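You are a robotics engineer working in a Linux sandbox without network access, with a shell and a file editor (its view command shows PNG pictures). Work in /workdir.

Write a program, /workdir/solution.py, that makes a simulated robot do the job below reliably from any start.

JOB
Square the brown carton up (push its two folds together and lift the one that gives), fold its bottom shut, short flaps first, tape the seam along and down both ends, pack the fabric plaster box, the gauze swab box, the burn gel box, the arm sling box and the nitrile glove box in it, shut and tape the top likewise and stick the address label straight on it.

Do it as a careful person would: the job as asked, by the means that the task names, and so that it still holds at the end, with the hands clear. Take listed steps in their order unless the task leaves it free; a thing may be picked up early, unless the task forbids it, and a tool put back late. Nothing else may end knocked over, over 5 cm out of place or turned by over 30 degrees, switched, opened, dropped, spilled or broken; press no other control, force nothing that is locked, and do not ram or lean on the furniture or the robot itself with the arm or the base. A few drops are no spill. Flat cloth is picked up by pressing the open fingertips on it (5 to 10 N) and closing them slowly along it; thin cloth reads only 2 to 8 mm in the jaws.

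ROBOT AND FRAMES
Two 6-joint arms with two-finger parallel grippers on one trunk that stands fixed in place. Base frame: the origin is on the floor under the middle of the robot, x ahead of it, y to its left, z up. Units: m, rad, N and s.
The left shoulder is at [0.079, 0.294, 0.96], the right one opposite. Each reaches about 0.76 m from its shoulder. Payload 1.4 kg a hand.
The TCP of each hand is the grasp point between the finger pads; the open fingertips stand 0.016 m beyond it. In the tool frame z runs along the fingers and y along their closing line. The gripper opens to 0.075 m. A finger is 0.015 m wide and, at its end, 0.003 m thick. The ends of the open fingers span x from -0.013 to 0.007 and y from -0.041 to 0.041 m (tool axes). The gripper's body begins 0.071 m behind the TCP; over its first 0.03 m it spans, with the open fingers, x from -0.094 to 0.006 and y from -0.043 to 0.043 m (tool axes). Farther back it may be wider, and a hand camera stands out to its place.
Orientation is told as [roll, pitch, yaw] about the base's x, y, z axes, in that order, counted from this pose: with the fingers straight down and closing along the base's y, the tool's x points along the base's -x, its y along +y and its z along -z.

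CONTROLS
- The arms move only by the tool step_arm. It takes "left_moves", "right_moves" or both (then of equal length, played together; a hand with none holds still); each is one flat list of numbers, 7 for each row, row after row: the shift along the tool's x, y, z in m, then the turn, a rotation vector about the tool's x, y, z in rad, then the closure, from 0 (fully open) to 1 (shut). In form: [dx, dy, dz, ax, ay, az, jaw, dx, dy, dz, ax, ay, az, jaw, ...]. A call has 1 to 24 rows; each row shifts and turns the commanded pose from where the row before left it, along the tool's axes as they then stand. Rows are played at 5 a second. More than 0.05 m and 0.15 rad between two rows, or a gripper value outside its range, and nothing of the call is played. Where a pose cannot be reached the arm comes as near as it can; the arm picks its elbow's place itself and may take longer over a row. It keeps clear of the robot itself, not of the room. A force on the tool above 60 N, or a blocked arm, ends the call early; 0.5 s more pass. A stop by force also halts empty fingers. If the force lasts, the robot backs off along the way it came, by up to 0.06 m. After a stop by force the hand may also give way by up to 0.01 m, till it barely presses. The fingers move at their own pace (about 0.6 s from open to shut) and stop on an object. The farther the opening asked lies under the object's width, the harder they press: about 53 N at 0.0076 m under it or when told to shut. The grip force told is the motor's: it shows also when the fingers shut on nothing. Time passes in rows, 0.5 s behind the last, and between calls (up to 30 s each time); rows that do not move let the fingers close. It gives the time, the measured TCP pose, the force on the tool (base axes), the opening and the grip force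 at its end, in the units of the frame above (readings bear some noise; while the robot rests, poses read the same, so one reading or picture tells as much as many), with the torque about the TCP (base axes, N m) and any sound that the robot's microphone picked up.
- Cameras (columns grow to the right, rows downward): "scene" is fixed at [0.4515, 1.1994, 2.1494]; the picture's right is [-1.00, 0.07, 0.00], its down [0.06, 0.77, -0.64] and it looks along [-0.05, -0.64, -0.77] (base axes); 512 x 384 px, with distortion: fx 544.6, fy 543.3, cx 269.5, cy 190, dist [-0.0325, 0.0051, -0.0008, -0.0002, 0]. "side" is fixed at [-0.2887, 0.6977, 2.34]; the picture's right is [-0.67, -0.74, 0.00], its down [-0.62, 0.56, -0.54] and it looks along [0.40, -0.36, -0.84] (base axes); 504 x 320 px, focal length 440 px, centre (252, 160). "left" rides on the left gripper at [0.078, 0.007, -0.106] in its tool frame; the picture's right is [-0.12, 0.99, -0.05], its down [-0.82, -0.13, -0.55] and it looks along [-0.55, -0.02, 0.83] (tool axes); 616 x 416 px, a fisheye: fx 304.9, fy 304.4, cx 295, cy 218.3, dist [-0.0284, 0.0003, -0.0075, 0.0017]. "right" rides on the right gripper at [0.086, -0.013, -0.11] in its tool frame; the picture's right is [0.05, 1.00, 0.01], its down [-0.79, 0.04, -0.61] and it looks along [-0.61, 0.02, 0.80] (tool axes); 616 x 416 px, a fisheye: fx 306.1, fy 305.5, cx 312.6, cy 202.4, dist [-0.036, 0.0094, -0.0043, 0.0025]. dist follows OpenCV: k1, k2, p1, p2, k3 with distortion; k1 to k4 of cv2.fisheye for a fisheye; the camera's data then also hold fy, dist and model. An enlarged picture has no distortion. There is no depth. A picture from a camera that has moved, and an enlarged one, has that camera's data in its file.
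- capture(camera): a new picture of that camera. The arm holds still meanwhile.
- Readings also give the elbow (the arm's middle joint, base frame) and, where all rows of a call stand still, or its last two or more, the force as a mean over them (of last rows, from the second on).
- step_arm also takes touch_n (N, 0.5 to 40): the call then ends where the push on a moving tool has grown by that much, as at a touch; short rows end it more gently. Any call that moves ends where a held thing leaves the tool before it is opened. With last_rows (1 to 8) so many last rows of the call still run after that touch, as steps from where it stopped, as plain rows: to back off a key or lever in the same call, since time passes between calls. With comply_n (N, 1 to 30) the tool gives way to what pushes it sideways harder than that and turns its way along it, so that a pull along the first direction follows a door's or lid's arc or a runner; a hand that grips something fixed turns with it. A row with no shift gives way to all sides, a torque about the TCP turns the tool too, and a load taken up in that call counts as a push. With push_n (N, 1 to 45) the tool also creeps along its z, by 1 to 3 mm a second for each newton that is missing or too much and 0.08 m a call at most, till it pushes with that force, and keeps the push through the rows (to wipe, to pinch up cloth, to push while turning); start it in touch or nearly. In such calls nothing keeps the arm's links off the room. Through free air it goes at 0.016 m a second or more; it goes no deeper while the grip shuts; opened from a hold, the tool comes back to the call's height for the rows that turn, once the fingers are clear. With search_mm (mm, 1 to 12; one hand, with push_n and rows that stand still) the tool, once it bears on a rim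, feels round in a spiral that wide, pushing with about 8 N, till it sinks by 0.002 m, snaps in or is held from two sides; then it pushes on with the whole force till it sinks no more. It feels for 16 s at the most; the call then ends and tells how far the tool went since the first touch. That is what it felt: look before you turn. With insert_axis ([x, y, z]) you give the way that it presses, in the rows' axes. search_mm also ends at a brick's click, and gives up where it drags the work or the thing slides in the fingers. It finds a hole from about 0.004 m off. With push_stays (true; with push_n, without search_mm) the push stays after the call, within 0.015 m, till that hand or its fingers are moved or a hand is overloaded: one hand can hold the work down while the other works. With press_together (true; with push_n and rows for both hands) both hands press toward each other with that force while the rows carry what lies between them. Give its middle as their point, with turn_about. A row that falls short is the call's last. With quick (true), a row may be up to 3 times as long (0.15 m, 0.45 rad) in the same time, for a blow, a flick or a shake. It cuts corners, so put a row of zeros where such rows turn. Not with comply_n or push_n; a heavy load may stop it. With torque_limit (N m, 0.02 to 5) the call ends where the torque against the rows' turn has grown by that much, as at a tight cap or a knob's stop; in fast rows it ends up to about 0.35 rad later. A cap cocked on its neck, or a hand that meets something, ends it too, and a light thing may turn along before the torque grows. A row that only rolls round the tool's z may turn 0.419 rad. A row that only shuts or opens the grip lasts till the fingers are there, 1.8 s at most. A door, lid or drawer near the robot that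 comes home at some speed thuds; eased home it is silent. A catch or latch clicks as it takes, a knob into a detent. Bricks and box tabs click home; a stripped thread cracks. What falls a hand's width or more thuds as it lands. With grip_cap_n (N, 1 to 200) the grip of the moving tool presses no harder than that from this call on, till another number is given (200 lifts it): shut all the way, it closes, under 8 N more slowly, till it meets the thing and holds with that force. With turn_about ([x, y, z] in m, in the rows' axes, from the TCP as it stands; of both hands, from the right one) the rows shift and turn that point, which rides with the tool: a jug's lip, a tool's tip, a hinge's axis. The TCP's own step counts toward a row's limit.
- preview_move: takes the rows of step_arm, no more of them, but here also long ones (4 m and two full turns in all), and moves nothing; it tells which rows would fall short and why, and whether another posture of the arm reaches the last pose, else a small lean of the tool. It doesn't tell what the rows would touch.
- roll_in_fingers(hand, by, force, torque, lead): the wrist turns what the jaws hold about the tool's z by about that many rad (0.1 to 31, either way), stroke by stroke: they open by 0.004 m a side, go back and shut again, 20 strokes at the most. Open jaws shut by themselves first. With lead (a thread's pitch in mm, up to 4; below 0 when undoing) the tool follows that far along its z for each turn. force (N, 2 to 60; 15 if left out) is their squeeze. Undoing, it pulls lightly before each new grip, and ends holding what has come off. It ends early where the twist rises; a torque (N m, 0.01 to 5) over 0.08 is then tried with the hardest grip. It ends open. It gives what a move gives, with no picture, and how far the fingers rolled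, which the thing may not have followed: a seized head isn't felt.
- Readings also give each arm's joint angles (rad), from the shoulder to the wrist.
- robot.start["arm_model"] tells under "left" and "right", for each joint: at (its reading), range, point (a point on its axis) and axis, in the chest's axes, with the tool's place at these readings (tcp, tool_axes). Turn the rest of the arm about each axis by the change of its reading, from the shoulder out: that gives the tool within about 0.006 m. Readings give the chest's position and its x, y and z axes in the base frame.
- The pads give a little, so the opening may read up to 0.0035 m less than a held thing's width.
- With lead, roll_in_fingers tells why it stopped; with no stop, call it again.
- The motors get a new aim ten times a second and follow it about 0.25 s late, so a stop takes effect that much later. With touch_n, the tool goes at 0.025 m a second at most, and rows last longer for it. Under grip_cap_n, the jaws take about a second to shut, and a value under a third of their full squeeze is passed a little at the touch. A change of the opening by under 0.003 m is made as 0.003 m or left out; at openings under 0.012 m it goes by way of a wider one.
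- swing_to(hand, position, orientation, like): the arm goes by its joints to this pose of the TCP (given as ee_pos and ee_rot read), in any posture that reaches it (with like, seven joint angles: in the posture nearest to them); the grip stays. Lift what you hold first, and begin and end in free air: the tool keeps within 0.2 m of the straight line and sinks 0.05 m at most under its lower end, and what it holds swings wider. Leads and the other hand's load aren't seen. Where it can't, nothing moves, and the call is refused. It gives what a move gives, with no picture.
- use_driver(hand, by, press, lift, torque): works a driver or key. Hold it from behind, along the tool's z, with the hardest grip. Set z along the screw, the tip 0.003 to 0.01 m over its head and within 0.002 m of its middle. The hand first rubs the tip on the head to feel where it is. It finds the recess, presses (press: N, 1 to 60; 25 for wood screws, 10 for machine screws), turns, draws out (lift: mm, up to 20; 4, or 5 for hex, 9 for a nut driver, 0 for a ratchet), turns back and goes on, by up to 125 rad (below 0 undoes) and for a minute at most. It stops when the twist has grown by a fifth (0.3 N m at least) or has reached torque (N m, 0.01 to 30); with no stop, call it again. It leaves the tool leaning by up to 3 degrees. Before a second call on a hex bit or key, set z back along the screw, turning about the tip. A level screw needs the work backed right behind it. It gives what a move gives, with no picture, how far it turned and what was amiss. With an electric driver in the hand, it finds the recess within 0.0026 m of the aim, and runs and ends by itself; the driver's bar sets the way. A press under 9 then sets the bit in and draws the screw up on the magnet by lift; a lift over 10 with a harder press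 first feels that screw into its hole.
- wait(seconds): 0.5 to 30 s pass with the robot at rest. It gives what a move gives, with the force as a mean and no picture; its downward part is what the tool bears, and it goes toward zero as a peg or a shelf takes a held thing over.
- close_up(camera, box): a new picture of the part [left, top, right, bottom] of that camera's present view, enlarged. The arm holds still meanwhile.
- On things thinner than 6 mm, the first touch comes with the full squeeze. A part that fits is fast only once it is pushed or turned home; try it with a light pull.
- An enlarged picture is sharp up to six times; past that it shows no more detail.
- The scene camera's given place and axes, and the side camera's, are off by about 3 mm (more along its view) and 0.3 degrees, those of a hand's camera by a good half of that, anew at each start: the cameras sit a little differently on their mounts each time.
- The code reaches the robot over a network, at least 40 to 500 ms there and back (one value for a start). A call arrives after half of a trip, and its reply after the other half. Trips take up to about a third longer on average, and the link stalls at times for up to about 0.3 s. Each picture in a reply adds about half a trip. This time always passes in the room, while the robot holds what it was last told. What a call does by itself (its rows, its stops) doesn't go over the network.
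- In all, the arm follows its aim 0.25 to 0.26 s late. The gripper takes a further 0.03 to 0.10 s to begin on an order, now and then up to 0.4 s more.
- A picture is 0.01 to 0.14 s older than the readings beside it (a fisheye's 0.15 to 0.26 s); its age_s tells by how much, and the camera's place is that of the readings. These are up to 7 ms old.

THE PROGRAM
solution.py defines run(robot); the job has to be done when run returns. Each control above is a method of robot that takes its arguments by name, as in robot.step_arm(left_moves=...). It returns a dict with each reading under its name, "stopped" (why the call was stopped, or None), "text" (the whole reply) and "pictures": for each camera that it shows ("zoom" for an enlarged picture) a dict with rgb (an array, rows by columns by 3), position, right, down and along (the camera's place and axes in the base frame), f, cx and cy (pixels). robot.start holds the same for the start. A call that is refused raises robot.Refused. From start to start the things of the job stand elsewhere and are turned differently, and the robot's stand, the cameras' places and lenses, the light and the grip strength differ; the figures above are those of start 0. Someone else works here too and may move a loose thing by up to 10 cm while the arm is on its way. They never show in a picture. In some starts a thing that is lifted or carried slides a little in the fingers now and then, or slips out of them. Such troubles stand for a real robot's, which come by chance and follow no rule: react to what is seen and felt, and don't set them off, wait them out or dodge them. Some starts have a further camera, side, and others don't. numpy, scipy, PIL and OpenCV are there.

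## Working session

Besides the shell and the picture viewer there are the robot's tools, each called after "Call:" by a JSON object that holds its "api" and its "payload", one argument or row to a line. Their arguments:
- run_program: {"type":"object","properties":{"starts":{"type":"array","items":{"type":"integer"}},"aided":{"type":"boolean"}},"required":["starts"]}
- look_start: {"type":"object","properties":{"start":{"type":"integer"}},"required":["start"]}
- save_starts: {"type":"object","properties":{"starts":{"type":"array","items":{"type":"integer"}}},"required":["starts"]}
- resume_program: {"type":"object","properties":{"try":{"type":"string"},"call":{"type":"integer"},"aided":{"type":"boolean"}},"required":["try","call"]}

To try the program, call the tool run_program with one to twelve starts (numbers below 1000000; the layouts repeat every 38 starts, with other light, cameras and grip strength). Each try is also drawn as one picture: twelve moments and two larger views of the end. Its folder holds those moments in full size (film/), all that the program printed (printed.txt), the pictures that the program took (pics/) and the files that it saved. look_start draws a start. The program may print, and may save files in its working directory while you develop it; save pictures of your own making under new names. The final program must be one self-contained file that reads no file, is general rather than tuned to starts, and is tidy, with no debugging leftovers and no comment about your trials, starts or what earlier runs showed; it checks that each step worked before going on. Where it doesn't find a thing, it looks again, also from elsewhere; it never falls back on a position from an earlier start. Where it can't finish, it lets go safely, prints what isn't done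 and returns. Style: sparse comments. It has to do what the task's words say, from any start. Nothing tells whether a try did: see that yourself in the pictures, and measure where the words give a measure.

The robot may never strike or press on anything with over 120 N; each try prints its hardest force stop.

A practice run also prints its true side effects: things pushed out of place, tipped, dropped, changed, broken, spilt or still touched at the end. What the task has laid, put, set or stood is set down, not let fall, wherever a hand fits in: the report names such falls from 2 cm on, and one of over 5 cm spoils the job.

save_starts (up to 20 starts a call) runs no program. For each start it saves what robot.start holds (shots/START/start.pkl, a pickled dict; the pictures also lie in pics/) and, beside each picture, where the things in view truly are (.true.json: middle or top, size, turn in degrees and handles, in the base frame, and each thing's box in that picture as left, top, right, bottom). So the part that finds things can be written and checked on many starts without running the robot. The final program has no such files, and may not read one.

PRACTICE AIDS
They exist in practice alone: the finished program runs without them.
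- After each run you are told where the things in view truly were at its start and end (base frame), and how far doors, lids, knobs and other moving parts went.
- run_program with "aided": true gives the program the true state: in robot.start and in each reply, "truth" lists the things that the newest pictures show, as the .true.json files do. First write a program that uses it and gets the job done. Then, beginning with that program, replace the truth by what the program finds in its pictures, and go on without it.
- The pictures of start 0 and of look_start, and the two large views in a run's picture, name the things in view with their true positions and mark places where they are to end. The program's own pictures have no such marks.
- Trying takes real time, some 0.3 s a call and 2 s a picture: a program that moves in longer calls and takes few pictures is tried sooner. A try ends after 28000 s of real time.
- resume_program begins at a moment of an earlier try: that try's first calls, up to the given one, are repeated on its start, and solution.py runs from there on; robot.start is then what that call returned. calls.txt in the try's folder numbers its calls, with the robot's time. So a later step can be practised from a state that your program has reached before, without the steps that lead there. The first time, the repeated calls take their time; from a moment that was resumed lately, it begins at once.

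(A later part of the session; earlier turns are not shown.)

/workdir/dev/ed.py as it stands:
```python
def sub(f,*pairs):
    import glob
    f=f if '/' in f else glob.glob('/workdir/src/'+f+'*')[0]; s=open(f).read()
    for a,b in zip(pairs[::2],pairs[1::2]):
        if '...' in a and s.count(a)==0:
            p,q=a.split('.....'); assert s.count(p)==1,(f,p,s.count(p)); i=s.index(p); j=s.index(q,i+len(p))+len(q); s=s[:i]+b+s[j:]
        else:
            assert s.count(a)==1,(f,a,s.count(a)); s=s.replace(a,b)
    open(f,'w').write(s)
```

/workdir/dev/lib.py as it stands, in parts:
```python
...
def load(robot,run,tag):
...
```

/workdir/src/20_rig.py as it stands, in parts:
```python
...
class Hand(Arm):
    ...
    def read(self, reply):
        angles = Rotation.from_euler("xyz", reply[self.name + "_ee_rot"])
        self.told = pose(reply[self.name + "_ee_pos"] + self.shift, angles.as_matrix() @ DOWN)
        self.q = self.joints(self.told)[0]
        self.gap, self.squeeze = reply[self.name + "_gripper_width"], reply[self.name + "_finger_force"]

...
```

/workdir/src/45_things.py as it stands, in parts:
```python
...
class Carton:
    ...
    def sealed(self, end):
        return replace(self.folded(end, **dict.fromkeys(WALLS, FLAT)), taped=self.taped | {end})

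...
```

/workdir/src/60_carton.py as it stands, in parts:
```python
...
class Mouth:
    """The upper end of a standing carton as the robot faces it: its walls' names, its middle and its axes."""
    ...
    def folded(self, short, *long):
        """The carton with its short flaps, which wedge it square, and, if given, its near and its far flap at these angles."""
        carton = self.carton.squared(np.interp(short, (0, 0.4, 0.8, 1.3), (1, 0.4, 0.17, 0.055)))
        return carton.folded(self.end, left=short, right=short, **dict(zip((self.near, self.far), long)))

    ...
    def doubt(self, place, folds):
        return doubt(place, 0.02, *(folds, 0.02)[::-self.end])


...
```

```bash
cd /workdir; grep -E "SEE carton|==" runs/122_start119/log.txt | cut -c1-170 | head -14
```

```text
== 4 stand the carton up call 240 t=347 real 0 cpu 1
246 SEE carton confirm:177<stand_up:186 sisc 48/90 d 0,2,-1/0 sh=86 bb=-3 rt=10 ERR -7,-1,0/0 sh86 
264 SEE carton stand_up:196<stand:223 sisc 35/86 d 4,-6,-1/0 sh=86 bb=-4 lb=6 lt=2 rt=10
== 5 fold the bottom's short flaps call 264 t=393 real 49 cpu 5
273 SEE carton confirm:177<fold_short_flaps:46 sisc 37/86 d 0,0,0/0 sh=86 bb=-4 lb=6 rt=10 ERR -6,-1,0/0 sh80 lb=0 bb=-13
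302 SEE carton fold_short_flaps:57 sisc 54/83 d -3,2,0/0 sh=85 bb=-12 fb=-2 lb=38 rb=44 rt=10
== 6 fold the bottom's long flaps call 304 t=468 real 120 cpu 12
309 SEE carton confirm:177<fold_long_flaps:135 sisc 54/80 d 0,0,-1/0 sh=85 bb=-12 lb=38 rb=44 rt=10 ERR -5,-1,-1/0 sh85 rt=0
454 SEE carton seek:167<find:173 sisc 33/84 d 1,0,0/-1 sh=94 bb=43 fb=42 lb=84 rb=81 bt=-13 lt=12 rt=6 ERR -8,10,-1/0(-85,154) sh85 lb=37 fb=-1 rb=43 rt=-20 bb=-9
465 SEE carton confirm:177<fold_long_flaps:135 siri 35/71 d 0,1,0/0 sh=94 bb=5 fb=43 lb=84 rb=-20 bt=-12 lt=12 rt=6 ERR -8,11,-1/0(-85,154) sh85 rb=43 rt=-20 bt=8
484 SEE carton seek:167<find:173 sisc 34/95 d 3,2,0/0 sh=97 bb=6 fb=46 lb=86 rb=-21 bt=-10 lt=15 rt=7 ERR -11,20,-1/0(-97,147) sh82 lb=37 fb=-3 bb=-9
494 SEE carton confirm:177<fold_long_flaps:135 sile 34/90 d -1,-1,0/0 sh=97 bb=6 fb=46 lb=86 rb=-21 bt=-11 lt=15 rt=7 ERR -13,19,-1/0(-97,147) sh82 rb=43 rt=-20 bt=8
514 SEE carton seek:167<find:173 sisc 35/97 d 0,0,0/0 sh=98 bb=7 fb=47 lb=86 rb=-19 bt=-10 ft=-7 lt=18 rt=9 ERR -12,21,1/0(-95,148) sh81 lb=37 fb=-3 rb=43 bb=-9
524 SEE carton confirm:177<fold_long_flaps:135 sile 34/97 d 0,0,0/0 sh=98 bb=7 fb=47 lb=86 rb=-19 bt=-10 ft=-6 lt=18 rt=9 ERR -12,20,1/0(-95,148) sh81 ft=0 rb=43 rt=-18 b
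```

```bash
cd /workdir && for d in runs/11[0-7]_* runs/10[0-9]_*; do [ -f $d/log.txt ] && n=$(grep -c "SEE carton" $d/log.txt) && [ $n -gt 15 ] && echo "$(basename $d) n=$n: $(grep -E '(SEE|MISS) carton' $d/log.txt | sed -E 's/^[0-9]+ (S|M)[A-Z]+ carton (confirm:[0-9]+<|seek:[0-9]+<)?([a-z_]{1,9})[^ ]* [a-z]* ([0-9]+)\/.*/\4:\3\1/' | sort -n | head -7 | sed 's/S$//' | tr '\n' ' ')"; done; sed -n '1,/^class Carton/p' src/45_things.py | sed -n '30,125p'
```

```text
112_start111 n=42: 40:fold_shor 43:clasp 43:fold_long 46:fold_long 46:pack_one 46:shove 46:stand_up 
112_start78 n=45: 31:reviewM 32:findM 32:fold_nearM 32:reviewM 33:find 34:fold_long 37:hold_long 
112_start80 n=29: 42:claspM 43:findM 43:find 45:stand_up 45:stand_up 46:findM 46:find 
112_start82 n=34: 15:reviewM 27:findM 29:findM 29:hold_longM 30:hold_longM 31:hold_longM 32:findM 
112_start87 n=17: 41:review 43:hold_longM 43:review 45:hold_long 45:hold_long 45:stand_up 46:hold_long 
117_start114 n=37: 43:clasp 47:clasp 47:fold_long 47:stick_lab 48:tape_seam 48:tape_seam 49:pack_one 
117_start117 n=34: 42:fold_shor 42:push_fold 43:stand_up 46:stand_up 47:fold_long 47:push_fold 48:fold_shor 
117_start119 n=46: 40:stand_up 44:clasp 47:push_fold 48:clasp 48:push_fold 49:clasp 49:stand_up 
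117_start121 n=36: 41:fold_long 41:hold_long 43:clasp 43:fold_shor 43:stand_up 44:fold_shor 44:tape_seam 
117_start124 n=41: 46:fold_long 47:fold_long 47:shove 47:stand_up 49:clasp 49:tape_seam 49:tape_seam 
117_start126 n=36: 32:fold_nearM 42:fold_long 43:push_fold 43:review 44:stand_up 46:stand_up 47:hold_long 
117_start127 n=49: 40:pack_one 44:clasp 44:review 45:stand_up 46:fold_shor 46:review 47:pack_one 
117_start128 n=39: 45:clasp 48:push_fold 48:stand_up 49:stand_up 50:clasp 50:fold_shor 50:fold_shor 
    return min(block.corners[:, 2].min() for block in thing.blocks())


def resting(thing, T, height):
    thing = replace(thing, T=T)
    return replace(thing, T=shifted(T, (height - lowest(thing)) * Z))


@dataclass
class Thing:
    """A rigid thing: the parts that have its colour, its other parts with clear edges, and the rest of its bulk."""
    name: str
    colour: Colour
    coloured: list
    plain: list = ()
    bulk: list = ()
    T: np.ndarray = field(default_factory=pose)
    mass: float = 0.0
    spread, enough, needed, ample = vec(0.006, 0.006, 0.0007, 0.08), 0.27, 0.27, 0.54

    def _placed(self, parts):
        return [replace(part, T=self.T @ part.T) for part in parts]

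    def painted(self):
        return self._placed(self.coloured)

    def shape(self):
        return self._placed([*self.coloured, *self.plain])

    def blocks(self):
        return self.shape() + self._placed(self.bulk)

    def varied(self, x):
        return replace(self, T=nudged(self.T, x))

    def postures(self):
        """How else it may lie after a mishap."""
        return []

    @property
    def size(self):
        return self.coloured[0].size


class Box(Thing):
    opening, least_gap, half_turn, needed = OPEN_WIDTH, 0.015, np.pi / 2, 0.42

    def holds(self):
        """Tool poses across the box's width, in its frame, and how much each is disliked."""
        along, tilt = np.array(list(product((0, 0.14, 0.28, -0.22), np.arange(-8, 4) * 0.15))).T
        holds = pose(along[:, None] * self.size * X + (self.size[2] / 2 - 0.003) * Z, turn(Y, tilt) @ DOWN)
        return np.vstack([holds, pose(axes=turn(Z, np.pi)) @ holds]), np.tile(2 * np.abs(along) + np.sin(tilt) ** 2, 2)

    def balls(self):
        radius = self.size[2] / 2
        x, y, _ = np.maximum(self.size / 2 - 0.8 * radius, 0)
        return np.vstack([string((-x, side, 0), (x, side, 0), radius, 3) for side in (-y, y)])

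    def varied(self, x):
        return replace(self, T=nudged(self.T, x[:6]), coloured=[Block(pose(), self.size * (1 + np.sum(x[6:])))])

    def postures(self):
        return [replace(self, coloured=[Block(pose(), self.size[[0, 2, 1]])])]


class Gun(Thing):
    """The tape gun lies on its side: x runs to its nose, z up from the middle of the roll."""
    opening, least_gap, half_turn, ample = 0.06, 0.011, np.pi, 0.4

    def holds(self):
        """Those with the tool's x to the nose are fit for taping."""
        tilt, flip = np.array(list(product((0.2, 0.35, 0.05, -0.15, 0.55, 0.75, -0.35), (1, -1)))).T
        return pose((-0.05, -0.017, -0.004), [aim(-Z + np.tan(t) * X, f * X) for t, f in zip(tilt, flip)]), 4 * (tilt - 0.2) ** 2

    def balls(self):
        return np.vstack([string((-0.14, -0.017, 0), (-0.04, -0.017, 0), 0.017, 5), string((0.1, -0.04, 0), (0.125, -0.045, 0), 0.033, 2),
                          [(*(ROLL + 0.026 * turn(Z, k * np.pi / 4) @ X), 0.033) for k in range(8)]])


class Label(Thing):
    """x runs from the free end to the end that rests on the feeder."""
    opening, least_gap, half_turn = 0.04, -np.inf, np.pi / 2

    def holds(self):
        bearing, flip = np.array(list(product(np.arange(-0.9, 0.91, 0.15), (1, -1)))).T
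        return pose((-0.045, 0, 0), [aim(turn(Z, b) @ X, f * turn(Z, b) @ Y) for b, f in zip(bearing, flip)]), 3 * bearing ** 2

    def balls(self):
        return np.vstack([string((-0.02, y, 0), (0.04, y, -0.025), 0.01, 3) for y in (-0.024, 0.024)])


@dataclass
class Carton:
```

```bash
cd /workdir && cat src/70_tape.py
```

```text
# ---------------------------------------------------------------- taping

TAB, STRADDLE, PIN = 0.05, 0.06, 16.0
ASIDE = vec(1.2, 0.6, 1.2, 1.1, 0, 0)
FIRST_SLANT, LAST_SLANT, CUT_SLANT = rad(-6), rad(54), rad(30)


def gun_at(mouth, along, up, slant):
    """The gun's pose for a place of its roller."""
    return pose(mouth.place(along, 0, up), aim(-mouth.out, dipped(-mouth.along, FLAT - slant))) @ pose(-ROLLER)


def on_face(face, place, lift=0.0):
    """The roller's place and the gun's slant on one of the three faces, so far along the tape from the middle of the top."""
    lift += ROLLER_RADIUS
    along, up = ((-HALF - lift, place + HALF), (place, lift), (HALF + lift, HALF - place))[face]
    return along, up, np.interp(place, (-0.07, 0.09), (FIRST_SLANT, LAST_SLANT))


def gun_stations(mouth):
    """Poses of the gun along its run: three while the left hand holds the flaps, then one, then three while it braces the carton."""
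    return np.array([gun_at(mouth, *station) for station in (
        on_face(0, -HALF - TAB, 0.04), on_face(1, 0.012 - HALF), on_face(1, -0.04), (HALF + 0.008, 0.016, LAST_SLANT),
        on_face(2, HALF + 0.01, 0.004), on_face(2, HALF + TAB), (HALF + 0.016, -TAB, CUT_SLANT + 0.07))])


def with_gun(rig, stations, hold):
    return [Cluster(np.vstack([rig.right.obstacle(T @ hold, GUN.size[1]).balls, placed(T, GUN.balls())])) for T in stations]


def taping_costs(rig, mouth, room):
    costs = grasp_costs(rig, GUN, gun_stations(mouth), room + [rig.left.obstacle(rig.left.tool(ASIDE))], GUN.size[1]).max(axis=0)
    holds = GUN.holds()[0]
    costs[0] = costs[:, (holds[:, 0, 0] < 0.9) | (holds[:, 0, 2] < -0.1)] = 1e4
    return costs + 3 * holds[:, 0, 2]


def flap_holding_axes(mouth):
    return aim(dipped(-mouth.along, 1.05), mouth.along)


def bracing_pose(rig, mouth, hold, room):
    """How the left hand can pin the carton down with both fingertips, beside the gun, and at what cost."""
    spots = np.array(list(product((0, 0.03, 0.055, 0.075), (0.03, 0.04, 0.05))))
    axes = (turn(Z, np.arange(40) * np.pi / 20)[:, None] @ DOWN @ turn(Y, rad(vec(-39, -30, -20, 0, 20, 30, 38)))).reshape(-1, 3, 3)
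    T = np.vstack([touching(mouth.place(*spot, 0.002), axes) for spot in spots])
    left, stations, out = rig.left, gun_stations(mouth)[4:], np.repeat(spots[:, 1], len(axes))
    cost = unease(left, T, room + TRUNK + with_gun(rig, stations, hold) + mouth.carton.blocks(*mouth.flaps()), STRADDLE, 0.025)
    cost += 20 * (out - 0.03) + 100 * (out + STRADDLE / 2 * np.abs(T[:, :3, 1] @ mouth.out) > 0.072)

    # The robot keeps the arms' ordered postures apart, and under load these are nearer each other than the true ones.
    q = left.joints(T[cost < 100])[0] + left.torques(left.joints(T[cost.argmin()])[0], TIP, -PIN * Z) / STIFFNESS
    raised = [rig.right.obstacle(shifted(station, 0.045 * Z) @ hold, GUN.size[1]) for station in stations]
    tight = 1 - left.clearance(feasible(q, cost.min(), "hold the carton"), raised, STRADDLE, 0.04) / 0.04
    T, cost = T[cost < 100], cost[cost < 100] + 5 * tight ** 2
    return Aim(T[cost.argmin()], None, -PIN * np.interp(tight[cost.argmin()], (0.7, 1.1), (1, 0.65)) * Z), cost.min()


def check_taping(rig, mouth, room, most):
    costs = taping_costs(rig, mouth, room)[1]
    hold = feasible(GUN.holds()[0][costs.argmin()], costs.min(), "tape the carton")
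    holding = touching(mouth.place(0.04), flap_holding_axes(mouth))
    feasible(None, unease(rig.left, holding[None], room + with_gun(rig, gun_stations(mouth)[:3], hold), 0.05)[0], "hold the flaps")
    feasible(None, 100 / most * bracing_pose(rig, mouth, hold, room)[1], "hold the carton with ease")


class Strip:
    """A run of the tape gun over a carton's seam: up the right end, along the top and down the left end."""

    def __init__(self, rig, mouth):
        self.rig, self.hand, self.mouth = rig, rig.right, mouth
        self.roller = at(inv(self.hand.hold), ROLLER)
        self.normals = (-mouth.along, Z, mouth.along)
        self.off, self.extra = np.zeros(3), np.zeros(3)

    def aim(self, along, up, slant, push=0.0):
        return Aim(shifted(gun_at(self.mouth, along, up, slant), self.off) @ self.hand.hold, 0, self.extra + push, self.roller)

    def on(self, face, place, force=0.0, lift=0.0):
        return self.aim(*on_face(face, place, lift), -force * self.normals[face])

    def go(self, *aims, speed=0.03):
        """Where the left hand bears on the carton, it takes up the roller's sideways push."""
        ways, left = {self.hand: aims}, self.rig.left
        if left.goal.push.any():
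            ways[left] = [replace(left.goal, push=left.goal.push - (goal.push - self.hand.goal.push) * (0.8, 0.8, 0)) for goal in aims]
        self.rig.move(ways, speed, 0.3)

    def hover(self, *aims):
        self.extra = np.zeros(3)
        self.go(*[replace(goal, push=self.extra) for goal in (self.hand.goal, *aims)], speed=0.04)
        self.rig.settle(self.hand, 0.002, self.roller)

    def press(self, face, place, force):
        """Roll to a place, easing off if caught on an edge. Tells whether tape came off the roll."""
        normal = self.normals[face]
        self.go(self.on(face, place, force))
        lacking = self.hand.lacking()
        self.extra = self.extra + 0.5 * (lacking - normal * (lacking @ normal))
        self.extra *= 2.5 / max(norm(self.extra), 2.5)
        self.off = self.off - 0.7 * normal * (self.hand.miss @ normal)
        if norm(self.off) > 0.03:
            raise Failed("the carton gives way to the roller")
        if abs(self.hand.miss @ np.cross(normal, self.mouth.out)) > 0.01:
            self.hover(self.on(face, place + 0.003, lift=0.003))
        return self.rig.hears("rip")

    def roll(self, face, start, end, force, near=0.016):
        """Lay tape along a face till near an end; where it stops coming off the roll, go back and press harder."""
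        place, self.laid, tries = start, start - 0.005, 0
        while tries < 4:
            if self.press(face, place, force + (0.7, 1.2, 0.7)[face] * tries):
                self.laid = place
            if end - self.laid < near:
                return True
            if place == end or place - self.laid > 0.028:
                tries += 1
                place = max(self.laid, start - 0.003 * tries)
            else:
                place = min(end, place + (0.006 if end - place < 0.04 else 0.009))
        return False

    def cut(self):
        """Tip the gun on to its blade with a light touch, so that the roller lays no more, and press till the tape parts."""
        steps = [(slant, 1.5) for slant in np.linspace(LAST_SLANT, CUT_SLANT, 4)] + [(CUT_SLANT - 0.03 * k, 3 + 0.8 * k) for k in range(7)]
        for slant, force in steps:
            self.go(self.aim(HALF + ROLLER_RADIUS, -TAB, slant, -force * self.mouth.along))
            parted = self.rig.hears("snap")
            if parted:
                break
        self.extra = np.zeros(3)
        self.rig.move({self.hand: [self.aim(HALF + 0.022, -TAB, slant)], self.rig.left: [self.rig.left.goal.T]})
        return parted


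def hold_long_flaps(rig, bench):
    """Bring both long flaps down between the left hand's fingertips, and keep them there."""
    mouth, left = Mouth(bench.carton), rig.left
    aims = []
    for share in (*np.linspace(0, 1, 7), 1):
        near, far = (at(mouth.carton.flap(*flap, share * FLAT + (1 - share) * mouth.carton.folds[flap])[0], (0, CARD / 2, 0.053))
                     for flap in mouth.flaps(mouth.near, mouth.far))
        axes = turn(mouth.along, np.arcsin(unit(near - far)[2])) @ flap_holding_axes(mouth)
        aims.append(Aim(touching((near + far) / 2 + 0.04 * mouth.along, axes), min(OPEN_WIDTH, norm(far - near)), -PIN * (0.1 + 0.9 * share) * Z))
    reach(rig, left, shifted(aims[0].T, 0.026 * Z), bench.room(), OPEN_WIDTH, way=Z)
    bench.confirm(mouth.carton)
    rig.lead({left: aims}, 4, True)
    shut = mouth.folded(FLAT, FLAT, FLAT)
    return Mouth(bench.note(bench.glance(shut, spread=mouth.doubt(0.005, 0.02)) or shut))


def brace(rig, bench):
    goal, _ = bracing_pose(rig, Mouth(bench.carton), rig.right.hold, bench.room(Carton))
    reach(rig, rig.left, shifted(goal.T, 0.008 * Z), bench.room() + [rig.right.obstacle()], STRADDLE)
    rig.lead({rig.left: [replace(goal, push=-3 * Z), goal]}, 3, True)


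def let_go_of_top(rig, bench, way):
    rig.go(rig.left, rig.left.goal.T)
    withdraw(rig, rig.left, bench.room() + [rig.right.obstacle()], way=way)
    return passes(travel, rig, rig.left, rig.left.tool(ASIDE), bench.room())


def lay_strip(rig, bench):
    costs = taping_costs(rig, Mouth(bench.carton), bench.room(Carton, GUN))
    fetch(rig, bench, GUN, feasible(costs, costs.min(), "tape the carton"))
    travel(rig, rig.right, gun_stations(Mouth(bench.carton))[0] @ rig.right.hold, bench.room())
    rig.settle(rig.right, 0.002)
    bench.see_held(rig.right)
    mouth = hold_long_flaps(rig, bench)
    strip = Strip(rig, mouth)
    strip.hover(strip.on(0, -HALF - TAB, lift=0.004))
    if not strip.roll(0, -HALF - TAB, -HALF - 0.008, 5):
        raise Failed("the tape does not take")
    strip.hover(strip.aim(-HALF - 0.014, 0.008, FIRST_SLANT), strip.aim(-HALF - 0.006, 0.017, FIRST_SLANT),
                strip.on(1, 0.012 - HALF, lift=0.004))
    laid = [strip.roll(1, 0.012 - HALF, -0.036, 6, 0.027)]
    feasible(None, 100 * (not let_go_of_top(rig, bench, Z + mouth.along)), "take the left hand off the seam")
    laid.append(strip.roll(1, strip.laid + 0.005, HALF - 0.009, 7))
    strip.hover(strip.on(1, HALF - 0.011, lift=0.004), strip.aim(HALF + 0.008, 0.016, LAST_SLANT),
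                strip.aim(HALF + 0.019, 0.006, LAST_SLANT), strip.on(2, HALF + 0.014, lift=0.004))
    brace(rig, bench)
    laid += [strip.roll(2, HALF + 0.014, HALF + TAB, 5), strip.cut()]
    if all(laid):
        bench.note(mouth.carton.sealed(mouth.end))
    let_go_of_top(rig, bench, Z + mouth.out)
    withdraw(rig, rig.right, bench.room(), way=Z + 0.6 * mouth.along)


def tape_seam(rig, bench):
    mouth = Mouth(bench.carton)
    if mouth.end not in bench.carton.taped:
        lay_strip(rig, bench)
        put_back(rig, bench, rig.right, TAPING_GRASPS)
    carton = bench.find(bench.carton)
    if min(bench.gauge(mouth.flaps(mouth.near, mouth.far))) < 1.1:
        carton = replace(bench.carton, taped=carton.taped - {mouth.end})
    if mouth.end not in bench.note(carton).taped:
        raise Failed("the tape did not take all along the seam")
```

```bash
cd /workdir && grep -E "tape_seam|fold_long_flaps:15" runs/117_start*/log.txt | cut -c1-170 | sed 's/runs.117_start//;s/.log.txt//' | head -50; cat dev/t3.py | head -30; cat dev/py
```

```text
114:319 SEE carton fold_long_flaps:157 scsi 57/85 d 2,1,-1/1 sh=87 bb=51 fb=39 lb=87 rb=87
114:321 GAUGE fold_long_flaps:158 bb=51(51?) fb=39(39?)
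114:445 SEE carton tape_seam:197 scsi 48/63 d 1,2,-1/0 sh=87 bb=90 fb=90 lb=90 rb=90 ERR -3,-1,1/0 sh87 
114:447 GAUGE tape_seam:198 bb=90(90) fb=90(90?)
114:810 SEE carton fold_long_flaps:157 scsi 61/75 d 4,3,0/1 sh=88 bb=90 fb=90 lb=90 rb=90 bt=49 ft=29 lt=86 rt=87
114:812 GAUGE fold_long_flaps:158 bt=49(49?) ft=29(30?)
114:935 SEE carton tape_seam:197 scsi 48/55 d -1,2,0/0 sh=88 bb=90 fb=90 lb=90 rb=90 bt=90 ft=90 lt=90 rt=90 ERR -3,-1,0/0 sh88 
114:937 GAUGE tape_seam:198 bt=90(90) ft=83(90)
117:314 SEE carton fold_long_flaps:157 scsi 58/80 d 0,1,0/0 sh=88 bb=45 fb=37 lb=87 rb=82 ERR -3,-1,3/0 sh88 
117:316 GAUGE fold_long_flaps:158 bb=45(45) fb=37(39?)
117:441 SEE carton tape_seam:197 scsi 48/69 d -1,-1,0/0 sh=88 bb=90 fb=90 lb=90 rb=90 ERR -2,-2,3/0 sh88 
117:443 GAUGE tape_seam:198 bb=90(90) fb=90(90?)
117:713 SEE carton fold_long_flaps:157 scsi 64/92 d 0,0,0/0 sh=88 bb=90 fb=90 lb=90 rb=90 bt=46 ft=29 lt=82 rt=86
117:715 GAUGE fold_long_flaps:158 bt=46(45) ft=29(30?)
117:841 SEE carton tape_seam:197 scsi 50/62 d 0,0,0/0 sh=88 bb=90 fb=90 lb=90 rb=90 bt=90 ft=90 lt=90 rt=90
117:843 GAUGE tape_seam:198 bt=90(90?) ft=69(90?)
121:260 SEE carton fold_long_flaps:157 scsi 51/83 d 2,-2,-1/0 sh=90 bb=48 fb=39 lb=88 rb=76 ERR -7,2,2/0 sh90 
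121:262 GAUGE fold_long_flaps:158 bb=48(47) fb=39(39?)
121:375 SEE carton tape_seam:197 scsi 44/68 d -1,3,0/0 sh=90 bb=90 fb=90 lb=90 rb=90 ERR -7,1,2/0 sh90 
121:377 GAUGE tape_seam:198 bb=90(90?) fb=83(90?)
121:684 SEE carton fold_long_flaps:157 scsi 54/67 d -1,-1,-1/0 sh=89 bb=90 fb=90 lb=90 rb=90 bt=46 ft=29 lt=84 rt=87
121:686 GAUGE fold_long_flaps:158 bt=46(45) ft=29(30?)
121:807 SEE carton tape_seam:197 scsi 45/66 d 0,2,0/0 sh=89 bb=90 fb=90 lb=90 rb=90 bt=90 ft=90 lt=90 rt=90 ERR -7,0,1/0 sh90 
121:809 GAUGE tape_seam:198 bt=90(90?) ft=83(90?)
124:256 SEE carton fold_long_flaps:157 scsi 58/81 d -1,2,-1/1 sh=87 bb=53 fb=39 lb=88 rb=85
124:258 GAUGE fold_long_flaps:158 bb=53(52?) fb=39(39?)
124:380 SEE carton tape_seam:197 scsi 49/75 d 1,-1,0/0 sh=87 bb=90 fb=90 lb=90 rb=90 ERR -5,0,1/0 sh87 
124:382 GAUGE tape_seam:198 bb=90(90) fb=69(90?)
124:752 SEE carton fold_long_flaps:157 scsi 64/79 d 1,5,-1/1 sh=87 bb=90 fb=90 lb=90 rb=90 bt=50 ft=35 lt=79 rt=88
124:754 GAUGE fold_long_flaps:158 bt=50(50?) ft=35(35?)
124:875 SEE carton tape_seam:197 scsi 49/74 d 1,-4,0/0 sh=87 bb=90 fb=90 lb=90 rb=90 bt=90 ft=90 lt=90 rt=90 ERR -5,0,0/0 sh87 
124:877 GAUGE tape_seam:198 bt=90(90) ft=57(90?)
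124:877 TROUBLE the tape did not take all along the seam tape_seam:201<persist:29
124:1012 SEE carton tape_seam:197 scsi 49/74 d -1,-5,0/0 sh=87 bb=90 fb=90 lb=90 rb=90 bt=90 ft=90 lt=90 rt=90 ERR -5,0,0/0 sh87 
124:1014 GAUGE tape_seam:198 bt=90(90) ft=57(90)
124:1014 TROUBLE the tape did not take all along the seam tape_seam:201<persist:29
124:1147 SEE carton tape_seam:197 scsi 49/75 d 1,-3,0/0 sh=87 bb=90 fb=90 lb=90 rb=90 bt=90 ft=90 lt=90 rt=90 ERR -5,0,0/0 sh87 
124:1149 GAUGE tape_seam:198 bt=90(90) ft=57(90)
124:1149 TROUBLE the tape did not take all along the seam tape_seam:201<persist:29
124:FAILED the tape did not take all along the seam tape_seam:201<persist:29 
126:339 SEE carton fold_long_flaps:157 scsi 55/75 d 3,2,-1/1 sh=87 bb=51 fb=39 lb=86 rb=78 ERR -7,-1,1/0 sh87 rb=88
126:341 GAUGE fold_long_flaps:158 bb=51(50) fb=39(39?)
126:457 SEE carton tape_seam:197 scsi 48/65 d 4,-1,0/1 sh=87 bb=90 fb=90 lb=90 rb=90 ERR -7,-1,1/0 sh87 
126:459 GAUGE tape_seam:198 bb=59(90) fb=90(90?)
126:459 TROUBLE the tape did not take all along the seam tape_seam:201<persist:29
126:592 SEE carton tape_seam:197 scsi 48/65 d 2,0,0/1 sh=87 bb=90 fb=90 lb=90 rb=90 lt=2 ERR -7,-1,1/0 sh87 
126:594 GAUGE tape_seam:198 bb=90(90) fb=79(90?)
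126:944 SEE carton fold_long_flaps:157 scsi 59/60 d 8,13,-1/4 sh=88 bb=90 fb=90 lb=90 rb=90 bt=52 ft=31 lt=80 rt=88 ERR -8,-1,1/0 sh88 lt=87
126:946 GAUGE fold_long_flaps:158 bt=52(51) ft=31(31?)
126:946 TROUBLE there is no room to tape the carton lay_strip:168<tape_seam:195<persist:29
from ed import sub
sub('65','''def short_flap_way(hand, mouth, room):''','''def short_flap_way(hand, mouth, room, neighbours):''',
'''    name, folds = mouth.left if hand.side > 0 else mouth.right, rad(np.arange(-10, 141, 15).clip(None, 135))
    folds[0] += min(mouth.fold(name), 0)
    fence = Block(pose(mouth.place(-0.1 * hand.side, 0, 0.25), aim(Z, mouth.along)), (0.2, 0.28, 0.42))
''','''    name = mouth.left if hand.side > 0 else mouth.right
    folds = SHORT_FOLDS + min(mouth.fold(name), 0) * (SHORT_FOLDS < 0)
''',
'''    for flap, fold in zip(flaps, folds):
        tip_first''','''    for flap, fold, neighbour in zip(flaps, folds, neighbours):
        tip_first''',
'''fence, *mouth.folded(fold).blocks(*mouth.flaps(), slack=0.008)]''','''neighbour, *eased(mouth.folded(fold).blocks(), 0.008)]''',
'''def fold_short_flaps(rig, bench):
    """Both at once, so that the carton stays put."""
    mouth, room = Mouth(bench.carton), bench.room(Carton)
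    ways = {hand: short_flap_way(hand, mouth, room) for hand in rig.hands}
''','''def short_flap_ways(rig, mouth, room):
    left, right = rig.hands
    left_half = Block(pose(mouth.place(0.1, 0, 0.25), aim(Z, mouth.along)), (0.2, 0.28, 0.42))
    way = short_flap_way(right, mouth, room, [left_half] * len(SHORT_FOLDS))
    return {left: short_flap_way(left, mouth, room, [right.obstacle(goal.T, STRADDLE) for goal in way]), right: way}


def fold_short_flaps(rig, bench):
    """Both at once, so that the carton stays put."""
    mouth = Mouth(bench.carton)
    ways = short_flap_ways(rig, mouth, bench.room(Carton))
''',
'''    for hand in rig.hands:
        short_flap_way(hand, mouth, room)
#!/bin/sh
```

View /workdir/runs/117_start124/fit/875.jpg

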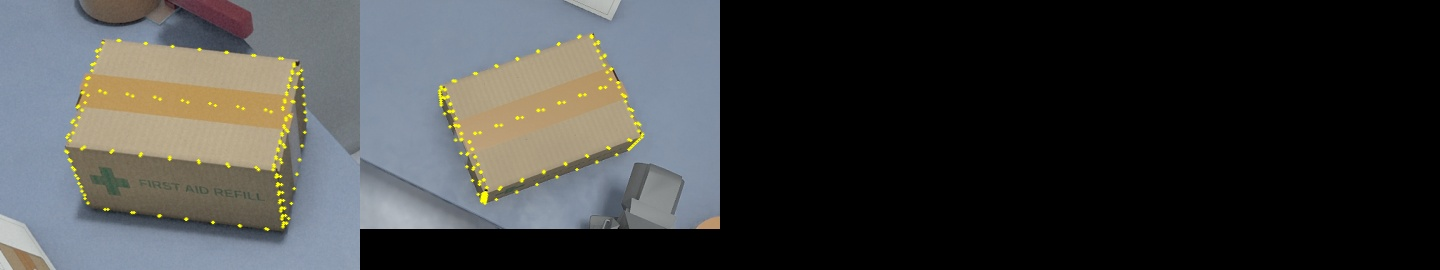

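```bash
cd /workdir && cat > dev/t1.py <<'E'
from lib import *
import glob,re
for d in sorted(glob.glob('/workdir/runs/117_start*')):
    L=open(d+'/log.txt').read()
    for n,w in re.findall(r'^(\d+) SEE carton (tape_seam|fold_long_flaps:157)',L,re.M)[:4]:
        views,g,spread,hid,f=pickle.load(open(d+'/fit/%s.pkl'%n,'rb'))
        for v in views:
            if 'tones' not in v.__dict__ and not hasattr(type(v),'tones'): print('no tones')
        m=Mouth(f); f=replace(f,taped=f.taped-{m.end}); m=Mouth(f)
        out=[]
        for vs in (views,[v for v in views if v.name=='scene']):
            out.append([round(100*fit(vs,c,doubt(0.006),hid+TRUNK)[1]) for c in (f.sealed(m.end),m.folded(1.45,0.85,0.6),m.folded(1.5,FLAT,0.6),m.folded(1.5,0.85,FLAT))])
        print(d[-3:],n,w[:9],out)
E
dev/py t1.py
```

```text
114 319 fold_long [[43, 56, 53, 46], [47, 59, 56, 49]]
114 445 tape_seam [[49, 42, 47, 43], [50, 47, 51, 46]]
114 810 fold_long [[39, 56, 53, 45], [41, 57, 52, 47]]
114 935 tape_seam [[49, 40, 44, 41], [51, 44, 50, 41]]
117 314 fold_long [[44, 57, 54, 43], [48, 59, 54, 47]]
117 441 tape_seam [[48, 38, 44, 39], [53, 43, 50, 43]]
117 713 fold_long [[38, 60, 56, 43], [39, 61, 57, 46]]
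117 841 tape_seam [[50, 38, 45, 40], [51, 43, 49, 42]]
121 260 fold_long [[47, 51, 50, 47], [47, 51, 50, 47]]
121 375 tape_seam [[44, 40, 44, 39], [44, 39, 44, 38]]
121 684 fold_long [[41, 53, 48, 46], [42, 51, 47, 45]]
121 807 tape_seam [[46, 36, 41, 36], [46, 36, 42, 37]]
124 256 fold_long [[47, 55, 53, 48], [52, 57, 60, 48]]
124 380 tape_seam [[49, 47, 47, 46], [54, 52, 54, 49]]
124 752 fold_long [[47, 64, 56, 53], [51, 68, 64, 53]]
124 875 tape_seam [[50, 45, 48, 44], [52, 50, 55, 45]]
126 339 fold_long [[44, 54, 50, 47], [44, 60, 57, 47]]
126 457 tape_seam [[49, 43, 45, 44], [53, 46, 53, 45]]
126 592 tape_seam [[49, 43, 45, 44], [53, 48, 54, 45]]
126 944 fold_long [[42, 57, 52, 48], [40, 56, 50, 44]]
127 304 fold_long [[43, 54, 52, 43], [40, 52, 50, 41]]
127 422 tape_seam [[53, 43, 50, 43], [53, 42, 49, 44]]
127 855 fold_long [[44, 59, 55, 47], [44, 59, 55, 47]]
127 1096 tape_seam [[54, 40, 48, 42], [54, 41, 48, 43]]
128 288 fold_long [[49, 61, 58, 50], [48, 61, 58, 48]]
128 408 tape_seam [[54, 48, 54, 45], [54, 48, 54, 45]]
128 768 fold_long [[43, 57, 52, 46], [43, 60, 56, 46]]
128 885 tape_seam [[54, 43, 50, 45], [53, 44, 51, 42]]
```

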